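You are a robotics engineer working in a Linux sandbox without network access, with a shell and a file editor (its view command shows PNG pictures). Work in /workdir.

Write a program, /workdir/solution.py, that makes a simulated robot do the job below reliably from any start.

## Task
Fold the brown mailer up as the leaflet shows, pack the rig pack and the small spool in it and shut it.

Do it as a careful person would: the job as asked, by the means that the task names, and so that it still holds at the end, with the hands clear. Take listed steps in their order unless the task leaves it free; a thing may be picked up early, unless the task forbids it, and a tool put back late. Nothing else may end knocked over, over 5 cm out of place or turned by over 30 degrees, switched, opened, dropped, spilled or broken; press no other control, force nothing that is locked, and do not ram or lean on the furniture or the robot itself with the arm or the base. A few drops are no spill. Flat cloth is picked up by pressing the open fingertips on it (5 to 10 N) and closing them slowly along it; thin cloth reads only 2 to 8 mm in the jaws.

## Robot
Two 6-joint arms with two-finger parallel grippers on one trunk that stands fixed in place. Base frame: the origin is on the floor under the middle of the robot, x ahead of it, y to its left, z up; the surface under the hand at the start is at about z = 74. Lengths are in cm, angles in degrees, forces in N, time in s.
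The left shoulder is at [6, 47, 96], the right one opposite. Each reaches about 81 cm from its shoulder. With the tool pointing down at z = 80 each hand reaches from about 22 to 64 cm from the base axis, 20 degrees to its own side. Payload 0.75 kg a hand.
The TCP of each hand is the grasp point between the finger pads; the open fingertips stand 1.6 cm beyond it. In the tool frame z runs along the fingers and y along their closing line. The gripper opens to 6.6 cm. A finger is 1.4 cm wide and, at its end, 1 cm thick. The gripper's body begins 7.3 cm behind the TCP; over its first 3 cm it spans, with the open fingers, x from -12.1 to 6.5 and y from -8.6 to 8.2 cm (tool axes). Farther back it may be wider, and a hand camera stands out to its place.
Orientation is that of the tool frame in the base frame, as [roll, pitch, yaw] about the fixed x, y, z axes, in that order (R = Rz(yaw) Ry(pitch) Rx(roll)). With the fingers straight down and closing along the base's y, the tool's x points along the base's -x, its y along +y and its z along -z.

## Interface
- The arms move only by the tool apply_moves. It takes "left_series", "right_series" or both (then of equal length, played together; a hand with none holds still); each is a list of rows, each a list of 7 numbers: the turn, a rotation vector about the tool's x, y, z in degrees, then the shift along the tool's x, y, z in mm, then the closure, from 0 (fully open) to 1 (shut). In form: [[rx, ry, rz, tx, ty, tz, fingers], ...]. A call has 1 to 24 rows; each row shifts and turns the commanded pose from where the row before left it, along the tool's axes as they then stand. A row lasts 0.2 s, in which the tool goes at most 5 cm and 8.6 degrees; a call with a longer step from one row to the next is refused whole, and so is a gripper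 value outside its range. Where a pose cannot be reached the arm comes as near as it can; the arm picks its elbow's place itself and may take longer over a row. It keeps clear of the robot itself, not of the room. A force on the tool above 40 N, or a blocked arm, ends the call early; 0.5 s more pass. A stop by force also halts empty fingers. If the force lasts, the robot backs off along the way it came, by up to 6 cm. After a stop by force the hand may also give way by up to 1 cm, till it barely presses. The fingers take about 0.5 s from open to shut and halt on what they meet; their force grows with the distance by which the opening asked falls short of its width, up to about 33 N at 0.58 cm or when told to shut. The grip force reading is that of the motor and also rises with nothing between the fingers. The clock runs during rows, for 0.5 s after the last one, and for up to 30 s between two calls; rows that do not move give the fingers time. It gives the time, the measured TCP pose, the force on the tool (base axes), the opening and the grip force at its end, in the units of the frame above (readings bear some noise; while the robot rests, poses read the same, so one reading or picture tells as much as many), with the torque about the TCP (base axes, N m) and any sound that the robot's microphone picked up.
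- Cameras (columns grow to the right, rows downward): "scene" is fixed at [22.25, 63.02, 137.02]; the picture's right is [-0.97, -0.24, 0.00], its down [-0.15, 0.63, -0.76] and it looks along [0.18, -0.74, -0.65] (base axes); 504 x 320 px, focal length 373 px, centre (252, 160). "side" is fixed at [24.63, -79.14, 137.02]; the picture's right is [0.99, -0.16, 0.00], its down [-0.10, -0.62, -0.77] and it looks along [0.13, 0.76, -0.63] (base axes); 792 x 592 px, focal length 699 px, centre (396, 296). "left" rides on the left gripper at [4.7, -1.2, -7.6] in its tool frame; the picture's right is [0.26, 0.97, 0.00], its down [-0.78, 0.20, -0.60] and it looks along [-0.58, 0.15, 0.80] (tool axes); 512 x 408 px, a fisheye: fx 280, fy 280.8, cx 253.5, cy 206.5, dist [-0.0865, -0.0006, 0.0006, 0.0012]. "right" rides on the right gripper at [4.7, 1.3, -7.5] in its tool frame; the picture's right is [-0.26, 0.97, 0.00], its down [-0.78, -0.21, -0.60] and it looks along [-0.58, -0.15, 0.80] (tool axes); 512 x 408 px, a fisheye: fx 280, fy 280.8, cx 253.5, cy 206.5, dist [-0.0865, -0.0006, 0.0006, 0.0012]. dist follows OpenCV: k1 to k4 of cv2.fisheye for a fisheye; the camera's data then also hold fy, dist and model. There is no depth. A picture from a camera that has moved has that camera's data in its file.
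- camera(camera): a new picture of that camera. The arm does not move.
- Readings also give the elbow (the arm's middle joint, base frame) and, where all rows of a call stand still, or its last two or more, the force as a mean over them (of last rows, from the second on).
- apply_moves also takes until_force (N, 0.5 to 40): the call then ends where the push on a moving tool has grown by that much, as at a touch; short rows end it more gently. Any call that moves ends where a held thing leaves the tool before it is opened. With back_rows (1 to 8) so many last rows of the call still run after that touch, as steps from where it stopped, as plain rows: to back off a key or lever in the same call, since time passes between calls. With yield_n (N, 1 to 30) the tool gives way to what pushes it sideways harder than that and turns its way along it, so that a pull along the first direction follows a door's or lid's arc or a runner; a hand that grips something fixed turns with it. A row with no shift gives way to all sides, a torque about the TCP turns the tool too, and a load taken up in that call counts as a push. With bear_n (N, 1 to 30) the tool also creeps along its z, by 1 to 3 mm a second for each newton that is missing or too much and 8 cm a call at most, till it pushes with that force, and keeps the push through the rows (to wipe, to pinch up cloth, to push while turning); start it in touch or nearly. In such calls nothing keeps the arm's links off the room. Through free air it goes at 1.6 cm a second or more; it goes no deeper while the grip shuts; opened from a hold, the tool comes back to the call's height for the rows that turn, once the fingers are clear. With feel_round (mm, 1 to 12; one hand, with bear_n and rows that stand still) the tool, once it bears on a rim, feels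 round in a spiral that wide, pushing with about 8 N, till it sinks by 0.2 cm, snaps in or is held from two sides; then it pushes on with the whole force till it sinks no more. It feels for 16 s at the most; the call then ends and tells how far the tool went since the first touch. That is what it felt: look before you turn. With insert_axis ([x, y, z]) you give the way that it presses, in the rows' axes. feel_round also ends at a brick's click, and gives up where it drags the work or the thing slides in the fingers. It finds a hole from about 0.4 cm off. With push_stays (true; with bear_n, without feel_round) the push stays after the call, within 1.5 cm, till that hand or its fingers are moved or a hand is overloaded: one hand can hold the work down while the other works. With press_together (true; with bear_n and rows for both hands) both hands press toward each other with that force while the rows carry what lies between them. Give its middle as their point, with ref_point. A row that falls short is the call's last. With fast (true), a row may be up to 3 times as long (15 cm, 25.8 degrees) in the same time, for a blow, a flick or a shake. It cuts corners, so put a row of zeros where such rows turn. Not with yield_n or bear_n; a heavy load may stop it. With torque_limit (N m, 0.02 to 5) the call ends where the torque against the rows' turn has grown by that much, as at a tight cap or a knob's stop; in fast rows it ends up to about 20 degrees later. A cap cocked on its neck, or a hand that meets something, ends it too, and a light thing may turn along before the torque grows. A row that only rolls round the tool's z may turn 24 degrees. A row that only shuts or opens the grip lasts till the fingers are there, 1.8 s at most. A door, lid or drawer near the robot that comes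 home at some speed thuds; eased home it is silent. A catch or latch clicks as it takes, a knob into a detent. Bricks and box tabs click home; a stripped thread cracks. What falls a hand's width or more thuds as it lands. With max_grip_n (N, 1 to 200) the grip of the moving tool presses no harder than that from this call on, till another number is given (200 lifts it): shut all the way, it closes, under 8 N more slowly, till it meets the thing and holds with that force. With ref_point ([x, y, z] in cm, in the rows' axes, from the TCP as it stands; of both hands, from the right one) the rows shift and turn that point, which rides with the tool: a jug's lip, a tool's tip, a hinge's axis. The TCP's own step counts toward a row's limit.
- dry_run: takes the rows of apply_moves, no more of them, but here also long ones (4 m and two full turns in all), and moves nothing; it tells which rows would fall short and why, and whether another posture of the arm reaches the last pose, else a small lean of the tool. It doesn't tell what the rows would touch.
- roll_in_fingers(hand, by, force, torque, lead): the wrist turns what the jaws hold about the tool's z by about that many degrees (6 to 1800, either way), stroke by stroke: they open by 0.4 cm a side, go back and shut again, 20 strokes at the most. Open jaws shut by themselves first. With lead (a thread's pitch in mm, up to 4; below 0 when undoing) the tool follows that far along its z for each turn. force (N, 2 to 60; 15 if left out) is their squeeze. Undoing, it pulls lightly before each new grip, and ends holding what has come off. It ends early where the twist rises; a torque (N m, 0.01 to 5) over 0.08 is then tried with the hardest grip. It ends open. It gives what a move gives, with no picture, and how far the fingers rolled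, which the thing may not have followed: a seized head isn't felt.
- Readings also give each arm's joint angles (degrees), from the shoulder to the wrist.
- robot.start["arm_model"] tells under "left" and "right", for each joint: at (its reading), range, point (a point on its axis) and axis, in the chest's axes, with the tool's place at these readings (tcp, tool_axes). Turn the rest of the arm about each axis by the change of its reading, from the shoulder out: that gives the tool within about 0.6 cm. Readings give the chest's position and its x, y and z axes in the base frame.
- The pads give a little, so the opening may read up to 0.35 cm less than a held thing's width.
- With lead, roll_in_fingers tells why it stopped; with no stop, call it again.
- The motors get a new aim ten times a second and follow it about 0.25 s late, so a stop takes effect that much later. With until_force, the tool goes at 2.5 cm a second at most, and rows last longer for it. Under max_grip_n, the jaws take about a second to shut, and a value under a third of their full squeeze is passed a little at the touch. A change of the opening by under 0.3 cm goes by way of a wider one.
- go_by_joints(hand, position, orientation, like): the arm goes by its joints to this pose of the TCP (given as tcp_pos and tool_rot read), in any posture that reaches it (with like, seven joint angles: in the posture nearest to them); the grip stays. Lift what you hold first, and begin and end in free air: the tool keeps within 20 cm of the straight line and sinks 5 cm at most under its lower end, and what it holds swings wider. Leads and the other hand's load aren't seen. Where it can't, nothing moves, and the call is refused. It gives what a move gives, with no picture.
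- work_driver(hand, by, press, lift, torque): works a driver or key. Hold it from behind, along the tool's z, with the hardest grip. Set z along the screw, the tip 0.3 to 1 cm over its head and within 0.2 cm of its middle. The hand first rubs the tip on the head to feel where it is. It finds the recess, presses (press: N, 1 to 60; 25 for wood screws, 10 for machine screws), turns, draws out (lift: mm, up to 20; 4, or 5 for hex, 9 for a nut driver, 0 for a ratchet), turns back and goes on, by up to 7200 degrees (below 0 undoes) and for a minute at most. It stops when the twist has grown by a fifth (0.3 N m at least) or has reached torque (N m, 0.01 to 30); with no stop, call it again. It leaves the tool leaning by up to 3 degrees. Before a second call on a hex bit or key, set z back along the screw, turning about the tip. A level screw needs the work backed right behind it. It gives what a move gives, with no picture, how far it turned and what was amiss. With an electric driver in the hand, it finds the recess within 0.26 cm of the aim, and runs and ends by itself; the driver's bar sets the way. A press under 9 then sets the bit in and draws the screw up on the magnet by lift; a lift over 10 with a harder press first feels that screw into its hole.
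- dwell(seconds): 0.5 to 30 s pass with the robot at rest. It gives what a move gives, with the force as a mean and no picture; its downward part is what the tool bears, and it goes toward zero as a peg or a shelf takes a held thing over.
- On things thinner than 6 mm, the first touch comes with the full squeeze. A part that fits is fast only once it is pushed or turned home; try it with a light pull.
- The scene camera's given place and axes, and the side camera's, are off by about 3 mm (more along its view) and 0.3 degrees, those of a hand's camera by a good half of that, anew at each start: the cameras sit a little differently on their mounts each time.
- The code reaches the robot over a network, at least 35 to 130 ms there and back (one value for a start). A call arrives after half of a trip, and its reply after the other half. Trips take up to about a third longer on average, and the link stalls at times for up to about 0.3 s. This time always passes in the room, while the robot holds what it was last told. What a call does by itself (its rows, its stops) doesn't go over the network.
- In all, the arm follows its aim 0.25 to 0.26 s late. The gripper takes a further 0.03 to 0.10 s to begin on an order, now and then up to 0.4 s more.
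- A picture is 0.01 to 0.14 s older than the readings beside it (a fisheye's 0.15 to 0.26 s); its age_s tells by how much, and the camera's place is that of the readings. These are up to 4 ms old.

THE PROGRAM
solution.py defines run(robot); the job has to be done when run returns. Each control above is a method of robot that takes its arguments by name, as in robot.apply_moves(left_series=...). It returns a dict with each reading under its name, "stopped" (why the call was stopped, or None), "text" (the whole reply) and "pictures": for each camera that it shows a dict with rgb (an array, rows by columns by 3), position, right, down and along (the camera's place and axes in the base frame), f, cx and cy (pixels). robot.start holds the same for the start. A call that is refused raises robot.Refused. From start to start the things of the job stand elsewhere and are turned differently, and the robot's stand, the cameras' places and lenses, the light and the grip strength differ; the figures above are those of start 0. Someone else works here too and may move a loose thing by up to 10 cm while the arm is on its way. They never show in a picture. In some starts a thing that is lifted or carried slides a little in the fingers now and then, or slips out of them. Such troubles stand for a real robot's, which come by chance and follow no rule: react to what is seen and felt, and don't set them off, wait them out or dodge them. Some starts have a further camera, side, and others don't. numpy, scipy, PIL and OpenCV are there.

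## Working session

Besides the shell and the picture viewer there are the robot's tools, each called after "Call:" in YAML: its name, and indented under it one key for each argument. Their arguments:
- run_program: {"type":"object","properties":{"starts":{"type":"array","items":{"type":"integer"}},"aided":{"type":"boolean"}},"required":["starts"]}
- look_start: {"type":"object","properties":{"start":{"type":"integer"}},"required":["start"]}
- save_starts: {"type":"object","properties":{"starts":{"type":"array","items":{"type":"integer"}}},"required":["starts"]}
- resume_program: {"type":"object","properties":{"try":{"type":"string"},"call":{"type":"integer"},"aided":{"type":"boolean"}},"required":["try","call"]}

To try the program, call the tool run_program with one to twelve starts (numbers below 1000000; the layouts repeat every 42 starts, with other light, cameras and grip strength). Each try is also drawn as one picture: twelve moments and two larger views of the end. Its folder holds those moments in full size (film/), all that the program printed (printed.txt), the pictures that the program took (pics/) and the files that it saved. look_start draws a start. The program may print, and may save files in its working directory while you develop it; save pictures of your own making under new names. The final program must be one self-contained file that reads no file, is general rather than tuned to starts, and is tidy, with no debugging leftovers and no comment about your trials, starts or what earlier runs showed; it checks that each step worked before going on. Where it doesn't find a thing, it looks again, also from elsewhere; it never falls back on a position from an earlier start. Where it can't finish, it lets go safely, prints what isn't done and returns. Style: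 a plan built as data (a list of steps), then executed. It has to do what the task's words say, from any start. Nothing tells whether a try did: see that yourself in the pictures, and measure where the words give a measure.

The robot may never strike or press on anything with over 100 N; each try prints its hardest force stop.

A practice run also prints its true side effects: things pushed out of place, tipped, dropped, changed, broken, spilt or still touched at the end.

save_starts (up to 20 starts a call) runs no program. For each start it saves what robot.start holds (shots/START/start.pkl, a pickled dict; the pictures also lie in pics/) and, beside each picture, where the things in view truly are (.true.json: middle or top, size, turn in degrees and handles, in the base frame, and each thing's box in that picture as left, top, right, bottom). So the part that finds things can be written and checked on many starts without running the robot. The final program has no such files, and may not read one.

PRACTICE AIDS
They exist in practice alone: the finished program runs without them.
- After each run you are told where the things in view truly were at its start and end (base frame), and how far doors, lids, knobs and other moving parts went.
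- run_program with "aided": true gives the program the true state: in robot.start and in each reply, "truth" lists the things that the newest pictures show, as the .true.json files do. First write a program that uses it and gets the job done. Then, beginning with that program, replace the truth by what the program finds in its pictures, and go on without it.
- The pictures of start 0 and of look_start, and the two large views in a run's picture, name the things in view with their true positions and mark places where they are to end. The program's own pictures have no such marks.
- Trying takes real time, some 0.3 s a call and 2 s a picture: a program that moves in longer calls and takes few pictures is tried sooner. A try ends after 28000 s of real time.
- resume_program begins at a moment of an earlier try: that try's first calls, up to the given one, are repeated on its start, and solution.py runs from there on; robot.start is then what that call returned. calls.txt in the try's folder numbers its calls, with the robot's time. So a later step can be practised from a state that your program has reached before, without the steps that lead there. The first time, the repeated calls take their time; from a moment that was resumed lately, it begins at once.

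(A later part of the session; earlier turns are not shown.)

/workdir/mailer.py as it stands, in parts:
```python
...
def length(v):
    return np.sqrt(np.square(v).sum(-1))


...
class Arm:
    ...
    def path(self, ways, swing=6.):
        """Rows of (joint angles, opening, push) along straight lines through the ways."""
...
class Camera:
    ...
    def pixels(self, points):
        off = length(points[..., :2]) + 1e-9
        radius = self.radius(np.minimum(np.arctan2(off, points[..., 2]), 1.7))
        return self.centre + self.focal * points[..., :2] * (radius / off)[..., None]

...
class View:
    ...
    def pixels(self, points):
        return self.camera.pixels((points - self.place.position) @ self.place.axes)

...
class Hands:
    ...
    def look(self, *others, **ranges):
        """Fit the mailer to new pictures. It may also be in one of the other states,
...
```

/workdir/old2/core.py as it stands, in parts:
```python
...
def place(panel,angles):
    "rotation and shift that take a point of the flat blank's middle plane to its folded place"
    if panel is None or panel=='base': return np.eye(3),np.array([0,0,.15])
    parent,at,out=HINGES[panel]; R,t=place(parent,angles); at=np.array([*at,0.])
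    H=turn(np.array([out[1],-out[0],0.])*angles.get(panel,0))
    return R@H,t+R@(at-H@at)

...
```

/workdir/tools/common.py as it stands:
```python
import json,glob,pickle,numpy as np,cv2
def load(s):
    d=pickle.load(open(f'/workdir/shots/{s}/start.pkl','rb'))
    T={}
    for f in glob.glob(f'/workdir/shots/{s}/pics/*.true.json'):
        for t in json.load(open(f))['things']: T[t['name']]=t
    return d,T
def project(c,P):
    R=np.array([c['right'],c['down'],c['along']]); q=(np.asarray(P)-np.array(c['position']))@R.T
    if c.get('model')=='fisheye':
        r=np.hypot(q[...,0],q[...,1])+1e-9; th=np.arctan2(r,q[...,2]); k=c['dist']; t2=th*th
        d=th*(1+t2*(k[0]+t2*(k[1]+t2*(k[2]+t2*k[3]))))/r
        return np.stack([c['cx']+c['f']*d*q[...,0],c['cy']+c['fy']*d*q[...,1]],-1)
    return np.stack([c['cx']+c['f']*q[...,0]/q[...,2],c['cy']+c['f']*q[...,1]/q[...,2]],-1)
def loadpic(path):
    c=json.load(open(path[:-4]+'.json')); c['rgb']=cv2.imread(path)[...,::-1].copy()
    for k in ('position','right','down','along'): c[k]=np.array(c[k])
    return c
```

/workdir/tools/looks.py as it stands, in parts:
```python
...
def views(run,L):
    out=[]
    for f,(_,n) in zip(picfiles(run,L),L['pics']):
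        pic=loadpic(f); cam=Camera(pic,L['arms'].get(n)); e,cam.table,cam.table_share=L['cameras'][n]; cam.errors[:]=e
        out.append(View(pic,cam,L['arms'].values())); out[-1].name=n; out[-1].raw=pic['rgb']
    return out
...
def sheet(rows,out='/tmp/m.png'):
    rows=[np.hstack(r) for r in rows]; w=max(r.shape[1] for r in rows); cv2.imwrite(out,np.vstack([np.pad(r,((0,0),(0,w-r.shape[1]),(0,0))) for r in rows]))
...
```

View /tmp/m.png

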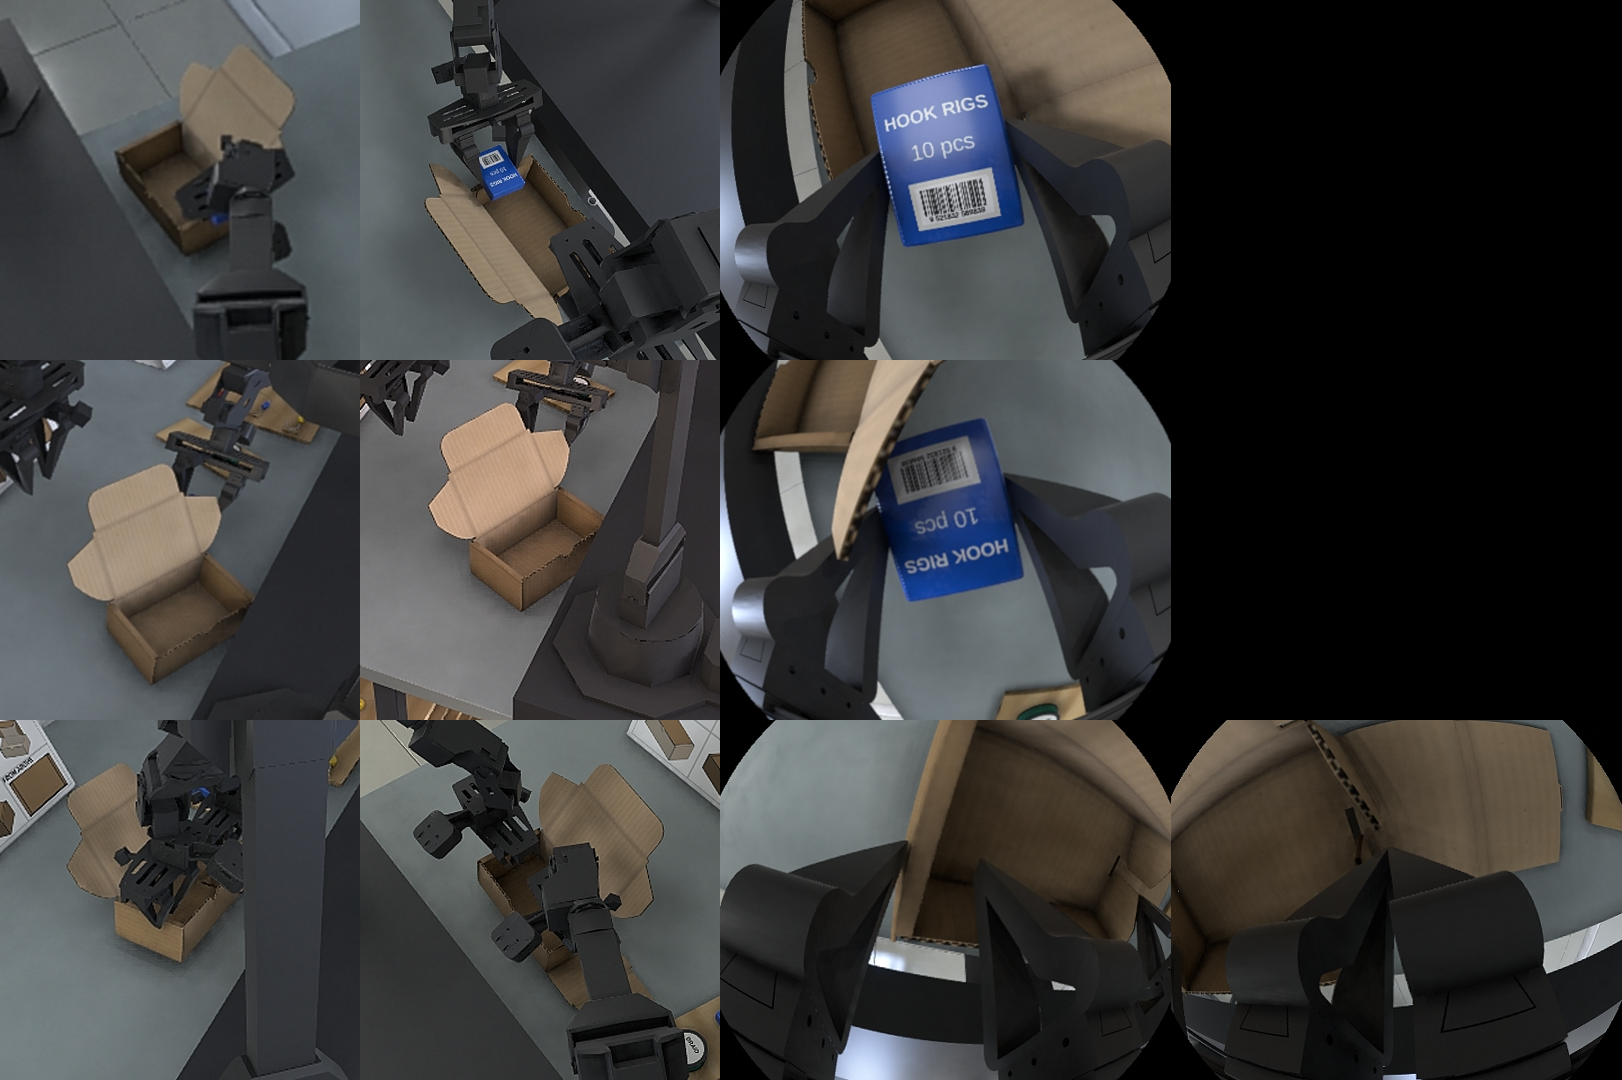

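```bash
cd /workdir
ls runs/079_start{5,20}/item* | tr '\n' ' '; cat > /tmp/a.py <<'E'
import sys; sys.path[:0]=['/workdir/tools']
from looks import *
rows=[]
for r in('5','20'):
    fs=sorted(glob.glob(f'/workdir/runs/079_start{r}/item_*.pkl'))[:2]; row=[]
    for i,f in enumerate(fs):
        L=pickle.load(open(f,'rb')); V=views(os.path.dirname(f),L); c=(np.array(L['truth']['rig pack']['centre'])+L['truth']['small spool']['centre'])/2
        for v in V[0 if i==0 else -1:]:
            img=np.ascontiguousarray(v.raw[...,::-1])
            if not v.camera.arm:
                x,y=v.pixels(c).astype(int); h=int(v.camera.focal[0]*13/length(c-v.place.position)); img=np.pad(img,((h,h),(h,h),(0,0)))[y:y+2*h,x:x+2*h]
            row.append(cv2.resize(img,(340*img.shape[1]//img.shape[0],340),interpolation=cv2.INTER_CUBIC))
    rows.append(row)
sheet(rows); print(L['truth']['rig pack'],L['truth']['small spool'])
E
OMP_NUM_THREADS=1 python /tmp/a.py
```

```text
runs/079_start20/item_352.pkl runs/079_start20/item_356.pkl runs/079_start20/item_374.pkl runs/079_start20/item_383.pkl runs/079_start20/item_392.pkl runs/079_start5/item_338.pkl runs/079_start5/item_342.pkl runs/079_start5/item_360.pkl runs/079_start5/item_370.pkl runs/079_start5/item_379.pkl {'name': 'rig pack', 'centre': [45.9, -23.6, 75.7], 'size': [5.0, 6.5, 1.7], 'yaw': 32.0, 'tilt': 0, 'foot_top_z': [74.9, 76.6], 'call': 356} {'name': 'small spool', 'centre': [50.8, -31.5, 75.7], 'size': [5.4, 5.4, 1.7], 'yaw': 32.0, 'tilt': 0, 'foot_top_z': [74.9, 76.6], 'call': 356}
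```

View /tmp/m.png

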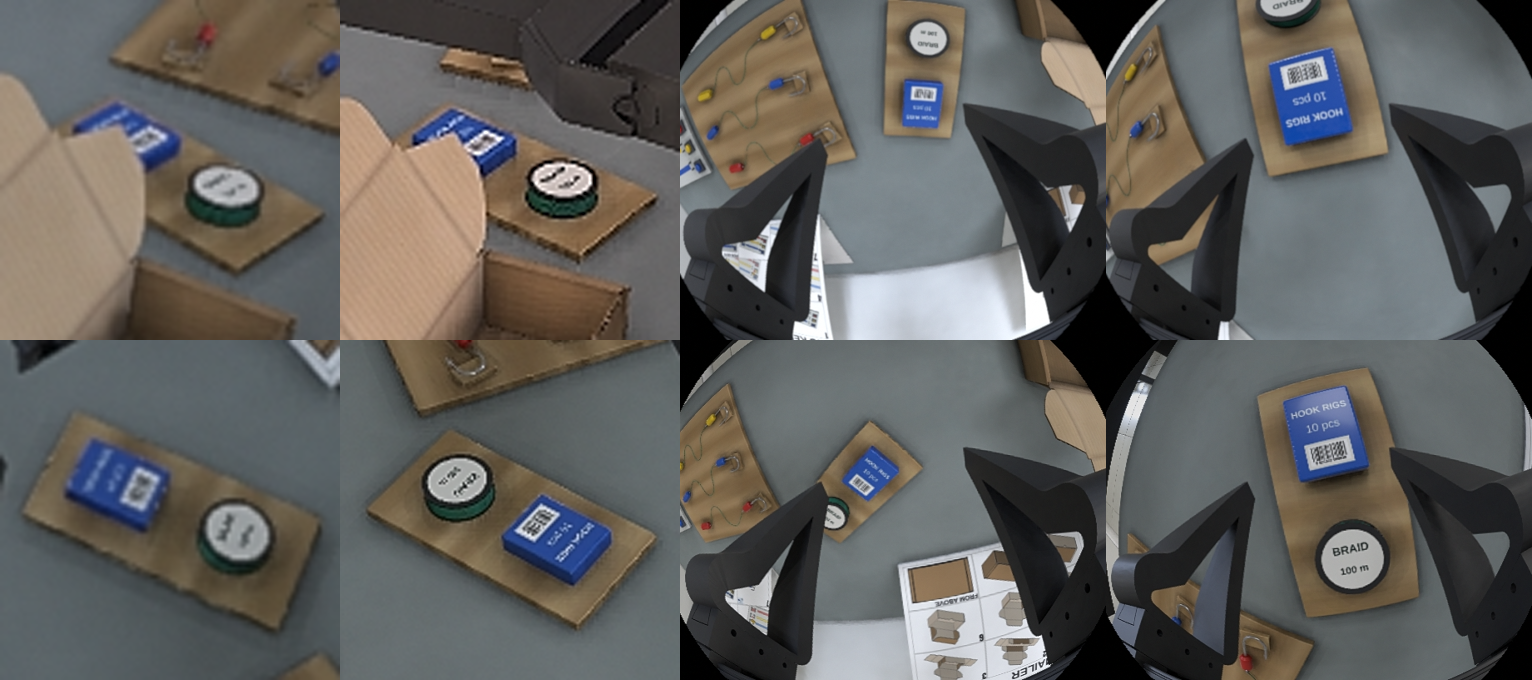

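```bash
cd /workdir && wc -l parts/* harness.py && cat parts/1_base.py
```

```text
  343 parts/1_base.py
  190 parts/2_model.py
  430 parts/3_eyes.py
  210 parts/4_moves.py
  527 parts/5_job.py
  123 parts/7_plan.py
  114 harness.py
 1937 total
"""Folds the brown mailer, packs the rig pack and the small spool in it and shuts it.

The job is the list PLAN at the end of this file. Lengths are in cm, angles in degrees,
forces in N. The mailer's own frame has X along its long side, Y toward the lid and Z up,
with the origin on the table under the middle of its base.
"""
import math
import re
from dataclasses import dataclass, field, replace
from functools import cached_property, partial
from itertools import product

import cv2
import numpy as np
from scipy import ndimage
from scipy.optimize import least_squares
from scipy.spatial import cKDTree
from scipy.spatial.transform import Rotation

EX, EY, EZ = np.eye(3)
NOTHING = np.zeros(3)
TABLE = 74.0


class Stuck(Exception):
    """A move could not be made, or did not do what it should."""


# ---------------------------------------------------------------- geometry

def sind(angle):
    return math.sin(math.radians(angle))


def cosd(angle):
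    return math.cos(math.radians(angle))


def wrap(angle):
    return (angle + 180) % 360 - 180


def length(v):
    return np.sqrt(np.square(v).sum(-1))


def unit(v):
    return v / (length(v)[..., None] + 1e-12)


def heading(azimuth):
    return np.array([cosd(azimuth), sind(azimuth), 0])


def turn(vector):
    """The rotation matrix of a rotation vector."""
    angle = math.hypot(*vector) + 1e-12
    x, y, z = (float(part) / angle for part in vector)
    s, c = sind(angle), cosd(angle)
    k = 1 - c
    return np.array([[c + k * x * x, k * x * y - s * z, k * x * z + s * y],
                     [k * x * y + s * z, c + k * y * y, k * y * z - s * x],
                     [k * x * z - s * y, k * y * z + s * x, c + k * z * z]])


def turn_of(R):
    return Rotation.from_matrix(R).as_rotvec(degrees=True)


def cross(a, b):
    return np.array([a[1] * b[2] - a[2] * b[1], a[2] * b[0] - a[0] * b[2], a[0] * b[1] - a[1] * b[0]])


def frame(z, y):
    return np.array([cross(y, z), y, z]).T


def hand_axes(azimuth, tilt, spin, lean=0):
    """Fingers down and closing along spin, then tilted so that the wrist moves toward
    azimuth; lean turns the hand about its closing line and raises its wide side."""
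    return turn(heading(azimuth + 90) * tilt) @ frame(-EZ, heading(spin)) @ turn(-EY * lean)


# ---------------------------------------------------------------- the arms

SHOULDER = {'left': np.array([6., 47, 96]), 'right': np.array([6., -47, 96])}
MIRROR = {'left': -1, 'right': 1}
UPPER_ARM, FOREARM, HAND, TIP, OPEN = np.array([5.955, 0, 30]), 30., 19.97, 1.6, 6.6
TOOL = np.array([[0, 0, 1.], [0, 1, 0], [-1, 0, 0]])
LOWEST = np.array([-175, -104, 2, -175, -105, -175.])
HIGHEST = np.array([175, 70, 178, 175, 126, 175.])
STIFFNESS = np.array([2.6, 4.4, 5.5, .9, 1.7, .5])


def chain(hand, q):
    """The axis of each joint, a point on each axis, and the tool's axes."""
    s = MIRROR[hand]
    waist = turn(EZ * s * q[0])
    fore = waist @ turn(EY * (q[1] + q[2] - 90))
    rolled = fore @ turn(EX * s * q[3])
    R = rolled @ turn(EY * q[4]) @ turn(EX * s * q[5]) @ TOOL
    shoulder = SHOULDER[hand]
    elbow = shoulder + waist @ turn(EY * q[1]) @ UPPER_ARM
    wrist = elbow + FOREARM * fore[:, 0]
    axes = [s * EZ, waist[:, 1], waist[:, 1], s * fore[:, 0], rolled[:, 1], s * R[:, 2]]
    return np.array(axes), np.array([shoulder, shoulder, elbow, wrist, wrist, wrist]), R


def tool_pose(hand, q):
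    _, points, R = chain(hand, q)
    return points[3] + HAND * R[:, 2], R


def flipped(q):
    """The other wrist posture for the same tool pose."""
    return np.array([q[0], q[1], q[2], wrap(q[3] + 180), -q[4], wrap(q[5] + 180)])


def joints_for(hand, p, R, near=None):
    s, upper, crank = MIRROR[hand], math.hypot(*UPPER_ARM), math.atan2(UPPER_ARM[0], UPPER_ARM[2])
    x, y, z = (p - HAND * R[:, 2] - SHOULDER[hand]).tolist()
    far = math.hypot(x, y, z)
    if not 5 < far < upper + FOREARM - .04:
        return None
    waist = math.degrees(math.atan2(y, x))
    rise = math.asin(z / far) + math.acos((upper**2 + far**2 - FOREARM**2) / (2 * upper * far))
    shoulder = 90 - math.degrees(crank + rise)
    elbow = 180 + math.degrees(crank - math.acos((upper**2 + FOREARM**2 - far**2) / (2 * upper * FOREARM)))
    M = (turn((0, 0, waist)) @ turn((0, shoulder + elbow - 90, 0))).T @ R @ TOOL.T
    wrist = s * math.atan2(M[1, 0], -M[2, 0]), math.acos(min(1, max(-1, M[0, 0]))), s * math.atan2(M[0, 1], M[0, 2])
    q = np.array([s * waist, shoulder, elbow, *map(math.degrees, wrist)])
    if near is None:
        return q
    return near + min(wrap(q - near), wrap(flipped(q) - near), key=lambda d: abs(d).sum())


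def leeway(postures):
    """Degrees left to a joint's limit, a stretched elbow or a straight wrist."""
    Q = np.atleast_2d(postures)
    return min((Q - LOWEST).min(), (HIGHEST - Q).min(), Q[:, 2].min() - 18, abs(Q[:, 4]).min() - 10) - 2


@dataclass
class Way:
    """A pose of the fingertips to go through. What is left out stays as it was."""
    p: np.ndarray = None
    R: np.ndarray = None
    gap: float = None
    push: np.ndarray = None
    rows: int = 1
    step: float = 3.
    box: 'Box' = None       # the mailer as it will be by then
    touch: float = 6.5      # so much of the fingers may touch it


class Arm:
    """One arm: what it reads, what it was told, and how it strays from both."""
    DOUBT = np.array([2, 1, 1, 4, 4, 4, .7, .7, .7, .18, .18, .18])

    def __init__(self, name, reply):
        self.name = name
        self.errors = np.zeros(12)          # of the joints, the shoulder's place and the camera's
        self.read(reply)
        self.aim, self.want = self.read_pose, self.q
        self.gap, self.push, self.squeeze = OPEN, NOTHING, 200
        self.last_way = np.zeros(6)         # the direction in which each joint last moved
        self.extra_lag, self.samples = np.zeros((2, 6)), np.ones((2, 6))

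    def read(self, reply):
        angles = Rotation.from_euler('xyz', reply[self.name + '_tool_rot'], degrees=True)
        self.read_pose = np.array(reply[self.name + '_tcp_pos']), angles.as_matrix()
        self.width = reply[self.name + '_grip_width']
        self.force = np.array(reply[self.name + '_ft_force'])
        self.q = np.delete(reply[self.name + '_joint angles'], 2)
        finer = joints_for(self.name, *self.read_pose, self.q)
        if finer is not None and abs(finer - self.q).max() < .3:
            self.q = finer

    def pose(self, q, errors=None):
        """The true fingertip place and tool axes at the read joint angles q."""
        errors = self.errors if errors is None else errors
        p, R = tool_pose(self.name, q + errors[:6])
        return p + errors[6:9] + TIP * R[:, 2], R

    def posture(self, p, R, near=None):
        near = None if near is None else near + self.errors[:6]
        q = joints_for(self.name, p - self.errors[6:9] - TIP * R[:, 2], R, near)
        return None if q is None else q - self.errors[:6]

    def higher(self, q, rise):
        """The same wrist angles with the wrist higher, drawn in where the arm would be stretched."""
        _, points, R = chain(self.name, q)
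        wrist = points[3] - points[0]
        if rise == 0 or wrist[2] > 34:
            return q
        wrist[2] = min(wrist[2] + rise, 34)
        wrist[:2] *= min(1, np.sqrt(57**2 - wrist[2]**2) / length(wrist[:2]))
        return np.r_[joints_for(self.name, wrist + points[0] + HAND * R[:, 2], R)[:3], q[3:]]

    def filled(self, ways):
        last = Way(*self.pose(self.want), self.gap, self.push)
        for way in ways:
            kept = {key: getattr(last, key) for key in ('p', 'R', 'gap', 'push') if getattr(way, key) is None}
            last = replace(way, **kept)
            yield last

    def path(self, ways, swing=6.):
        """Rows of (joint angles, opening, push) along straight lines through the ways."""
        (p, R), q, push, rows = self.pose(self.want), self.want, self.push, []
        for way in self.filled(ways):
            vector = turn_of(R.T @ way.R)
            n = int(np.ceil(max(way.rows, length(way.p - p) / way.step, length(vector) / swing) - 1e-6))
            for part in np.arange(1, n + 1) / n:
                q = self.posture(p + (way.p - p) * part, R @ turn(vector * part), q)
                if q is None or (q < LOWEST + 1).any() or (q > HIGHEST - 1).any():
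                    raise Stuck(f'the {self.name} arm does not reach')
                rows.append((q, way.gap, push + (way.push - push) * part))
            p, R, push = way.p, way.R, way.push
        return rows

    def commands(self, path):
        """Joint commands that make up for the soft joints' sag and friction and give the push."""
        at, way, out = self.q, self.last_way, []
        for q, _, push in path:
            moves = abs(q - at) > .08
            way, at = np.where(moves, np.sign(q - at), way), np.where(moves, q, at)
            axes, points, R = chain(self.name, q)
            torque = lambda place, force: (axes * np.cross(place - points, force)).sum(1) / 100
            masses = [(1, .79, points[1] + .69 * (points[2] - points[1])),
                      (2, .74, points[2] + .62 * (points[3] - points[2])), (5, .75, points[3] + R @ [-.5, 0, 8.5])]
            weight = sum(torque(place, -9.81 * kg * EZ) * (np.arange(6) <= link) for link, kg, place in masses)
            sag = np.array([0, .15, .35, 0, 0, 0]) + weight * [0, .17, 0, .7, .5, 0]
            friction = np.array([.17, .55 + .08 * abs(weight[1]), .45, .22, .22, .22])
            lead = way * max(0, 1 - length(push) / 8)
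            lag = sag - lead * friction + self.extra_lag[0] * (1 + lead) / 2 + self.extra_lag[1] * (1 - lead) / 2
            out.append((q - lag + torque(points[3] + HAND * R[:, 2], push) / STIFFNESS, way))
        return out

    def learn(self, before):
        """After a move through free air: note how far each joint stayed behind."""
        miss = self.q - self.want
        for j in np.flatnonzero(((self.want - before) * self.last_way > .4) & (abs(miss) < 2)):
            side = int(self.last_way[j] < 0)
            self.samples[side, j] += 1
            self.extra_lag[side, j] += miss[j] * max(.25, 1 / self.samples[side, j])


class Rig:
    """Turns paths into calls of the robot."""

    def __init__(self, robot):
        self.robot = robot
        self.arms = {name: Arm(name, robot.start) for name in SHOULDER}
        self.clicks = 0

    def listen(self, reply):
        self.clicks += len(re.findall('heard.*click', reply['text']))
        return reply

    def take(self, reply):
        for arm in self.arms.values():
            arm.read(reply)
        return self.listen(reply)

    def picture(self, camera):
        return self.listen(self.robot.camera(camera=camera))['pictures'][camera]

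    def wait(self, seconds):
        self.take(self.robot.dwell(seconds=seconds))

    def jump(self, arm, q):
        """Go by the joints; this also makes the commanded pose known again after a stop."""
        p, R = tool_pose(arm.name, q)
        angles = Rotation.from_matrix(R).as_euler('xyz', degrees=True)
        reply = self.take(self.robot.go_by_joints(hand=arm.name, position=p.tolist(), orientation=angles.tolist(),
                                                  like=np.insert(q, 2, 0).tolist()))
        arm.aim, arm.want, arm.last_way, arm.push = (p, R), q, np.zeros(6), NOTHING
        if reply['stopped'] or abs(arm.q - q).max() > 12:
            self.give_up([arm], reply['stopped'] or 'the arm took another posture')

    def give_up(self, arms, why):
        for arm in arms:
            arm.aim, arm.want, arm.push = arm.read_pose, arm.q, NOTHING
        raise Stuck(why)

    def play(self, paths, squeeze=200, free=False, sliding=False):
        """Play the arms' paths together. With sliding, card may slip from between the fingers."""
        count = max(map(len, paths.values()))
        paths = {arm: path + path[-1:] * (count - len(path)) for arm, path in paths.items()}
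        commands = {arm: arm.commands(path) for arm, path in paths.items()}
        rows, marks = self.rows(paths, commands)
        for first in range(0, len(marks), 24):
            series = {arm.name + '_series': rows[arm][first:first + 24] for arm in paths}
            limit = {'max_grip_n': squeeze} if any(arm.squeeze != squeeze for arm in paths) else {}
            reply = self.take(self.robot.apply_moves(**series, **limit))
            stopped = reply['stopped'] or ('out of reach' in reply['text'] and 'a row fell short')
            row = re.search(r'row (\d+)', reply['text']) if stopped else None
            i, aims = marks[min(first + (int(row[1]) if row else 24), len(marks)) - 1]
            slid = stopped and sliding and 'left the tool' in stopped
            for arm, path in paths.items():
                arm.squeeze = squeeze
                if slid:
                    self.jump(arm, commands[arm][i][0])
                else:
                    arm.aim = aims[arm]
                (arm.want, arm.gap, arm.push), arm.last_way = path[i], commands[arm][i][1]
            if slid:
                eased = {arm: [(arm.want, arm.gap + .3, arm.push)] + path[i + 1:] for arm, path in paths.items()}
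                return self.play(eased, squeeze, free, sliding)
            if stopped:
                self.give_up(paths, stopped)
        if free and count > 4:
            for arm, path in paths.items():
                arm.learn(path[-4][0])

    @staticmethod
    def rows(paths, commands):
        """The robot's rows, and for each the index in the paths and the commanded poses after it."""
        rows, marks, aims = {arm: [] for arm in paths}, [], {arm: arm.aim for arm in paths}
        for i in range(len(next(iter(paths.values())))):
            goals = {arm: tool_pose(arm.name, commands[arm][i][0]) for arm in paths}
            size = max(max(length(p - aims[arm][0]) / 4.9, length(turn_of(aims[arm][1].T @ R)) / 8.5)
                       for arm, (p, R) in goals.items())
            for left in range(int(size) + 1, 0, -1):
                for arm, (p, R) in list(aims.items()):
                    vector, shift = turn_of(R.T @ goals[arm][1]) / left, (goals[arm][0] - p) / left
                    closure = np.clip(1 - paths[arm][i][1] / OPEN, 0, 1)
                    rows[arm].append(np.r_[vector, R.T @ shift * 10, closure].tolist())
                    aims[arm] = p + shift, R @ turn(vector)
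                marks.append((i, dict(aims)))
        return rows, marks

    def go(self, arm, *ways, **how):
        self.play({arm: arm.path(ways)}, **how)

    def bear(self, arm, force):
        """Add what the joints' friction took from a downward push. Gives the push that is now asked."""
        missing = min(force - arm.force[2], 11)
        if missing > 1:
            self.go(arm, Way(push=arm.push - missing * EZ, rows=2))
        return -arm.push[2]
```

```bash
cd /workdir && cat parts/2_model.py
```

```text
# ---------------------------------------------------------------- shapes

SIDE = {'L': -1, 'R': 1}
CARD = .3


def mirrored(points):
    return [(-x, y) for x, y in points[::-1]]


def blank():
    """The outline of each panel in the flat blank, and the hinges as (parent, point, way out)."""
    halves = {'base': [(8.83, -5.15), (8.83, 5.15)], 'front': [(8.5, -10.95), (8.5, -5.15)],
              'back': [(8.5, 5.15), (8.5, 10.95)], 'lid': [(7.68, 10.95), (7.68, 20.96)],
              'tuck': [(7.3, 20.96), (7.3, 24), (7, 25.1), (6.2, 25.9), (5.1, 26.2)]}
    outlines = {name: half + mirrored(half) for name, half in halves.items()}
    hinges = {'front': ('base', (0, -5.15), (0, -1)), 'back': ('base', (0, 5.15), (0, 1)),
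              'lid': ('back', (0, 10.95), (0, 1)), 'tuck': ('lid', (0, 20.96), (0, 1))}
    ear = [(8.5, 5.5), (13.1, 5.5), (13.3, 6), (13.3, 9.2), (10.8, 10.65), (8.5, 10.8)]
    paired = {'back_ear': ('back', ear), 'front_ear': ('front', [(x, -y) for x, y in ear[::-1]]),
              'outer': ('base', [(8.83, -5.3), (14.62, -5.3), (14.62, 5.3), (8.83, 5.3)]),
              'top': ('outer{}', [(14.62, -4.95), (15.31, -4.95), (15.31, 4.95), (14.62, 4.95)]),
              'inner': ('top{}', [(15.31, -4.92), (20.95, -4.6), (20.95, 4.6), (15.31, 4.92)]),
              'wing': ('lid', [(7.68, 11.1), (9, 11.55), (10.3, 12.4), (11.5, 13.7), (12.7, 15.5), (12.7, 18.65),
                               (7.68, 20.4)])}
    for (name, (parent, points)), (side, sign) in product(paired.items(), SIDE.items()):
        outlines[name + side] = points if sign > 0 else mirrored(points)
        hinges[name + side] = parent.format(side), (sign * points[0][0], 0), (sign, 0)
    return {name: np.array(points, float) for name, points in outlines.items()}, hinges


OUTLINES, HINGES = blank()
PANELS = list(OUTLINES)


def borders():
    """For each panel the lines (nx, ny, -d) that bound it."""
    lines = np.zeros((len(PANELS), 10, 3), np.float32)
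    for row, points in zip(lines, OUTLINES.values()):
        out = unit(np.roll(points, -1, 0) - points)[:, ::-1] * [1, -1]
        row[:] = np.resize(np.c_[out, -(out * points).sum(1)], row.shape)
    return lines


BORDERS = borders()


def beyond(flat, panels=slice(None)):
    """How far points (panel, point, xy) lie outside their panels' outlines."""
    lines = BORDERS[panels]
    return (lines[..., :2] @ np.swapaxes(flat[..., :2], -1, -2) + lines[..., 2:]).max(-2)


def rest_after(angle):
    """Where a crease springs back to after it was held at an angle."""
    return .635 * np.sign(angle) * max(abs(angle) - 15, 0)


class Box:
    """The mailer: its pose (x, y, yaw) and its hinge angles. Three more entries tell how it is
    held: lift, tip (raises the right end) and rock (raises the front)."""

    def __init__(self, pose, angles=()):
        self.pose = np.array(pose, float)
        self.angles = {**dict.fromkeys([*HINGES, 'lift', 'tip', 'rock'], 0.), **dict(angles)}
        tip, rock = self['tip'], self['rock']
        self.R = turn(EZ * self.pose[2]) @ turn([-rock, -tip, 0])
        self.origin = np.array([*self.pose[:2], TABLE + self['lift'] + 8.98 * abs(sind(tip)) + 5.3 * abs(sind(rock))])
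        self.placed = {'base': (self.R, self.at(0, 0, CARD / 2))}

    def __getitem__(self, name):
        return self.angles[name]

    def at(self, x, y, z):
        return self.R @ [x, y, z] + self.origin

    def folded(self, **angles):
        return Box(self.pose, {**self.angles, **angles})

    def moved(self, pose):
        return Box(pose, self.angles)

    def panel(self, name):
        """The rotation and shift that take the flat blank's points to this panel's place."""
        if name not in self.placed:
            parent, (x, y), (dx, dy) = HINGES[name]
            R, shift = self.panel(parent)
            folded = R @ turn([dy * self[name], -dx * self[name], 0])
            self.placed[name] = folded, shift + (R - folded) @ [x, y, 0]
        return self.placed[name]

    def on(self, name, x, y, z=0):
        R, shift = self.panel(name)
        return R @ [x, y, z] + shift

    @cached_property
    def frames(self):
        return tuple(np.array(column, np.float32) for column in zip(*map(self.panel, PANELS)))

    def rim(self):
        """Points along all panels' edges; the base's come first."""
        return np.vstack([np.linspace(points, np.roll(points, 1, 0), 4, endpoint=False).reshape(-1, 2)
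                          @ self.panel(name)[0][:, :2].T + self.panel(name)[1] for name, points in OUTLINES.items()])

    def tool(self, *args):
        return self.R @ hand_axes(*args)

    def pinch(self, name, at, azimuth, sign):
        """A hand that lies in a panel's plane and comes from an azimuth of the flat blank."""
        R = self.panel(name)[0]
        return self.on(name, *at), frame(-R @ heading(azimuth), sign * R[:, 2])

    def distance(self, points, but=()):
        chosen = [i for i, name in enumerate(PANELS) if name not in but]
        R, shift = (column[chosen] for column in self.frames)
        flat = (points.astype(np.float32) - shift[:, None]) @ R
        return np.hypot(np.maximum(beyond(flat, chosen), 0), np.maximum(abs(flat[..., 2]) - CARD / 2, 0)).min()

    def apart(self, other):
        """How far the mailer's ends lie from those of another state."""
        return length(self.pose[:2] - other.pose[:2]) + abs(wrap(self.pose[2] - other.pose[2])) / 5

    def toward(self, *states, count=None):
        """Close states from this one through the given ones."""
        out = []
        for a, b in zip((self,) + states, states):
            move, change = b.pose - a.pose, {name: b[name] - a[name] for name in a.angles}
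            n = count or int(max(length(move[:2]) / 1.5, abs(move[2]) / 4, max(map(abs, change.values())) / 5)) + 1
            out += [Box(a.pose + move * part, {name: a[name] + change[name] * part for name in change})
                    for part in np.arange(1, n + 1) / n]
        return out


def skin(a, b, step):
    """Points on the solid between two rectangles (x0, x1, y0, y1, z)."""
    layers, points = np.linspace(a, b, int(abs(b[4] - a[4]) / step) + 2), []
    for i, (x0, x1, y0, y1, z) in enumerate(layers):
        xs, ys = (np.linspace(lo, hi, int((hi - lo) / step) + 2) for lo, hi in ((x0, x1), (y0, y1)))
        points += [(x, y, z) for x, y in product(xs, ys) if i in (0, len(layers) - 1) or x in (x0, x1) or y in (y0, y1)]
    return np.array(points)


BODY = np.vstack([skin((-2, 2, -7.6, 7.6, -9.4), (-2, 2, -7.6, 7.6, -11.6), 1.4),
                  skin((-3, 3, -2.6, 2.6, -11.6), (-3, 3, -2.6, 2.6, -24), 2.2),
                  skin((3.5, 6.3, -2.3, 2.3, -9), (3.5, 6.6, -2.3, 2.3, -12), 1.6),
                  skin((-10.9, -10.2, -2.3, 2.3, -10), (-12.1, -6, -2.3, 2.3, -12.2), 1.6),
                  skin((-12.1, -3, -2.3, 2.3, -12.6), (-7, -3, -2.3, 2.3, -16.3), 2)])
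FINGER = np.vstack([skin((-.67, .67, 0, .85, 0), (-2.4, 2.4, 0, 2.2, -6.3), .9),
                    skin((-2.4, 2.4, 0, 2.3, -7), (-2.2, 2.2, 0, 2.5, -9), 1.3)])
SHUT_FINGERS = np.vstack([FINGER, FINGER * [1, -1, 1]])


def hand_points(p, R, gap, without=-1):
    """Points on the hand, without so much of the fingers' ends."""
    finger = FINGER[FINGER[:, 2] < -without] + [0, gap / 2, 0]
    return np.vstack([BODY, finger, finger * [1, -1, 1]]) @ R.T + p


def forearm_points(arm, q):
    _, points, _ = chain(arm.name, q + arm.errors[:6])
    return np.linspace(points[3], points[2], 14) + arm.errors[6:9]


def off_stand(points):
    """How far the points keep from the robot's own stand."""
    return np.maximum(points[:, 0] - 18, points[:, 2] - 83.7).min()


def lowest(R, gap=0):
    """How far the fingertips' lowest corner lies under their middle."""
    return .67 * abs(R[2, 0]) + (.8 + gap / 2) * abs(R[2, 1])


def touching(box, name, at, R, off=0):
    """The place from which shut fingers touch a panel's outer face near a point."""
    flat = SHUT_FINGERS @ R.T @ box.panel(name)[0] + [*at, 0]
    over = beyond(flat, PANELS.index(name)) < 0
    return box.on(name, *at, -CARD / 2 - off - flat[over, 2].max())


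def behind(edge, inward, up, slope, depth, R, gap=0, off=0):
    """The place from which the leading fingertip touches a sloping plane from behind,
    at some depth under an edge that lies in that plane."""
    normal, along = inward * sind(slope) + up * cosd(slope), cross(inward, up)
    across = R[:, 1] * np.sign(R[:, 1] @ inward + 1e-9)
    corners = [across * y + R[:, 0] * x for y in (gap / 2 + .85, gap / 2 if gap else -.85) for x in (-.67, .67)]
    corner = max(corners, key=lambda c: c @ normal)
    return edge - depth * (up * sind(slope) - inward * cosd(slope)) - off * normal - corner + (corner @ along) * along
```

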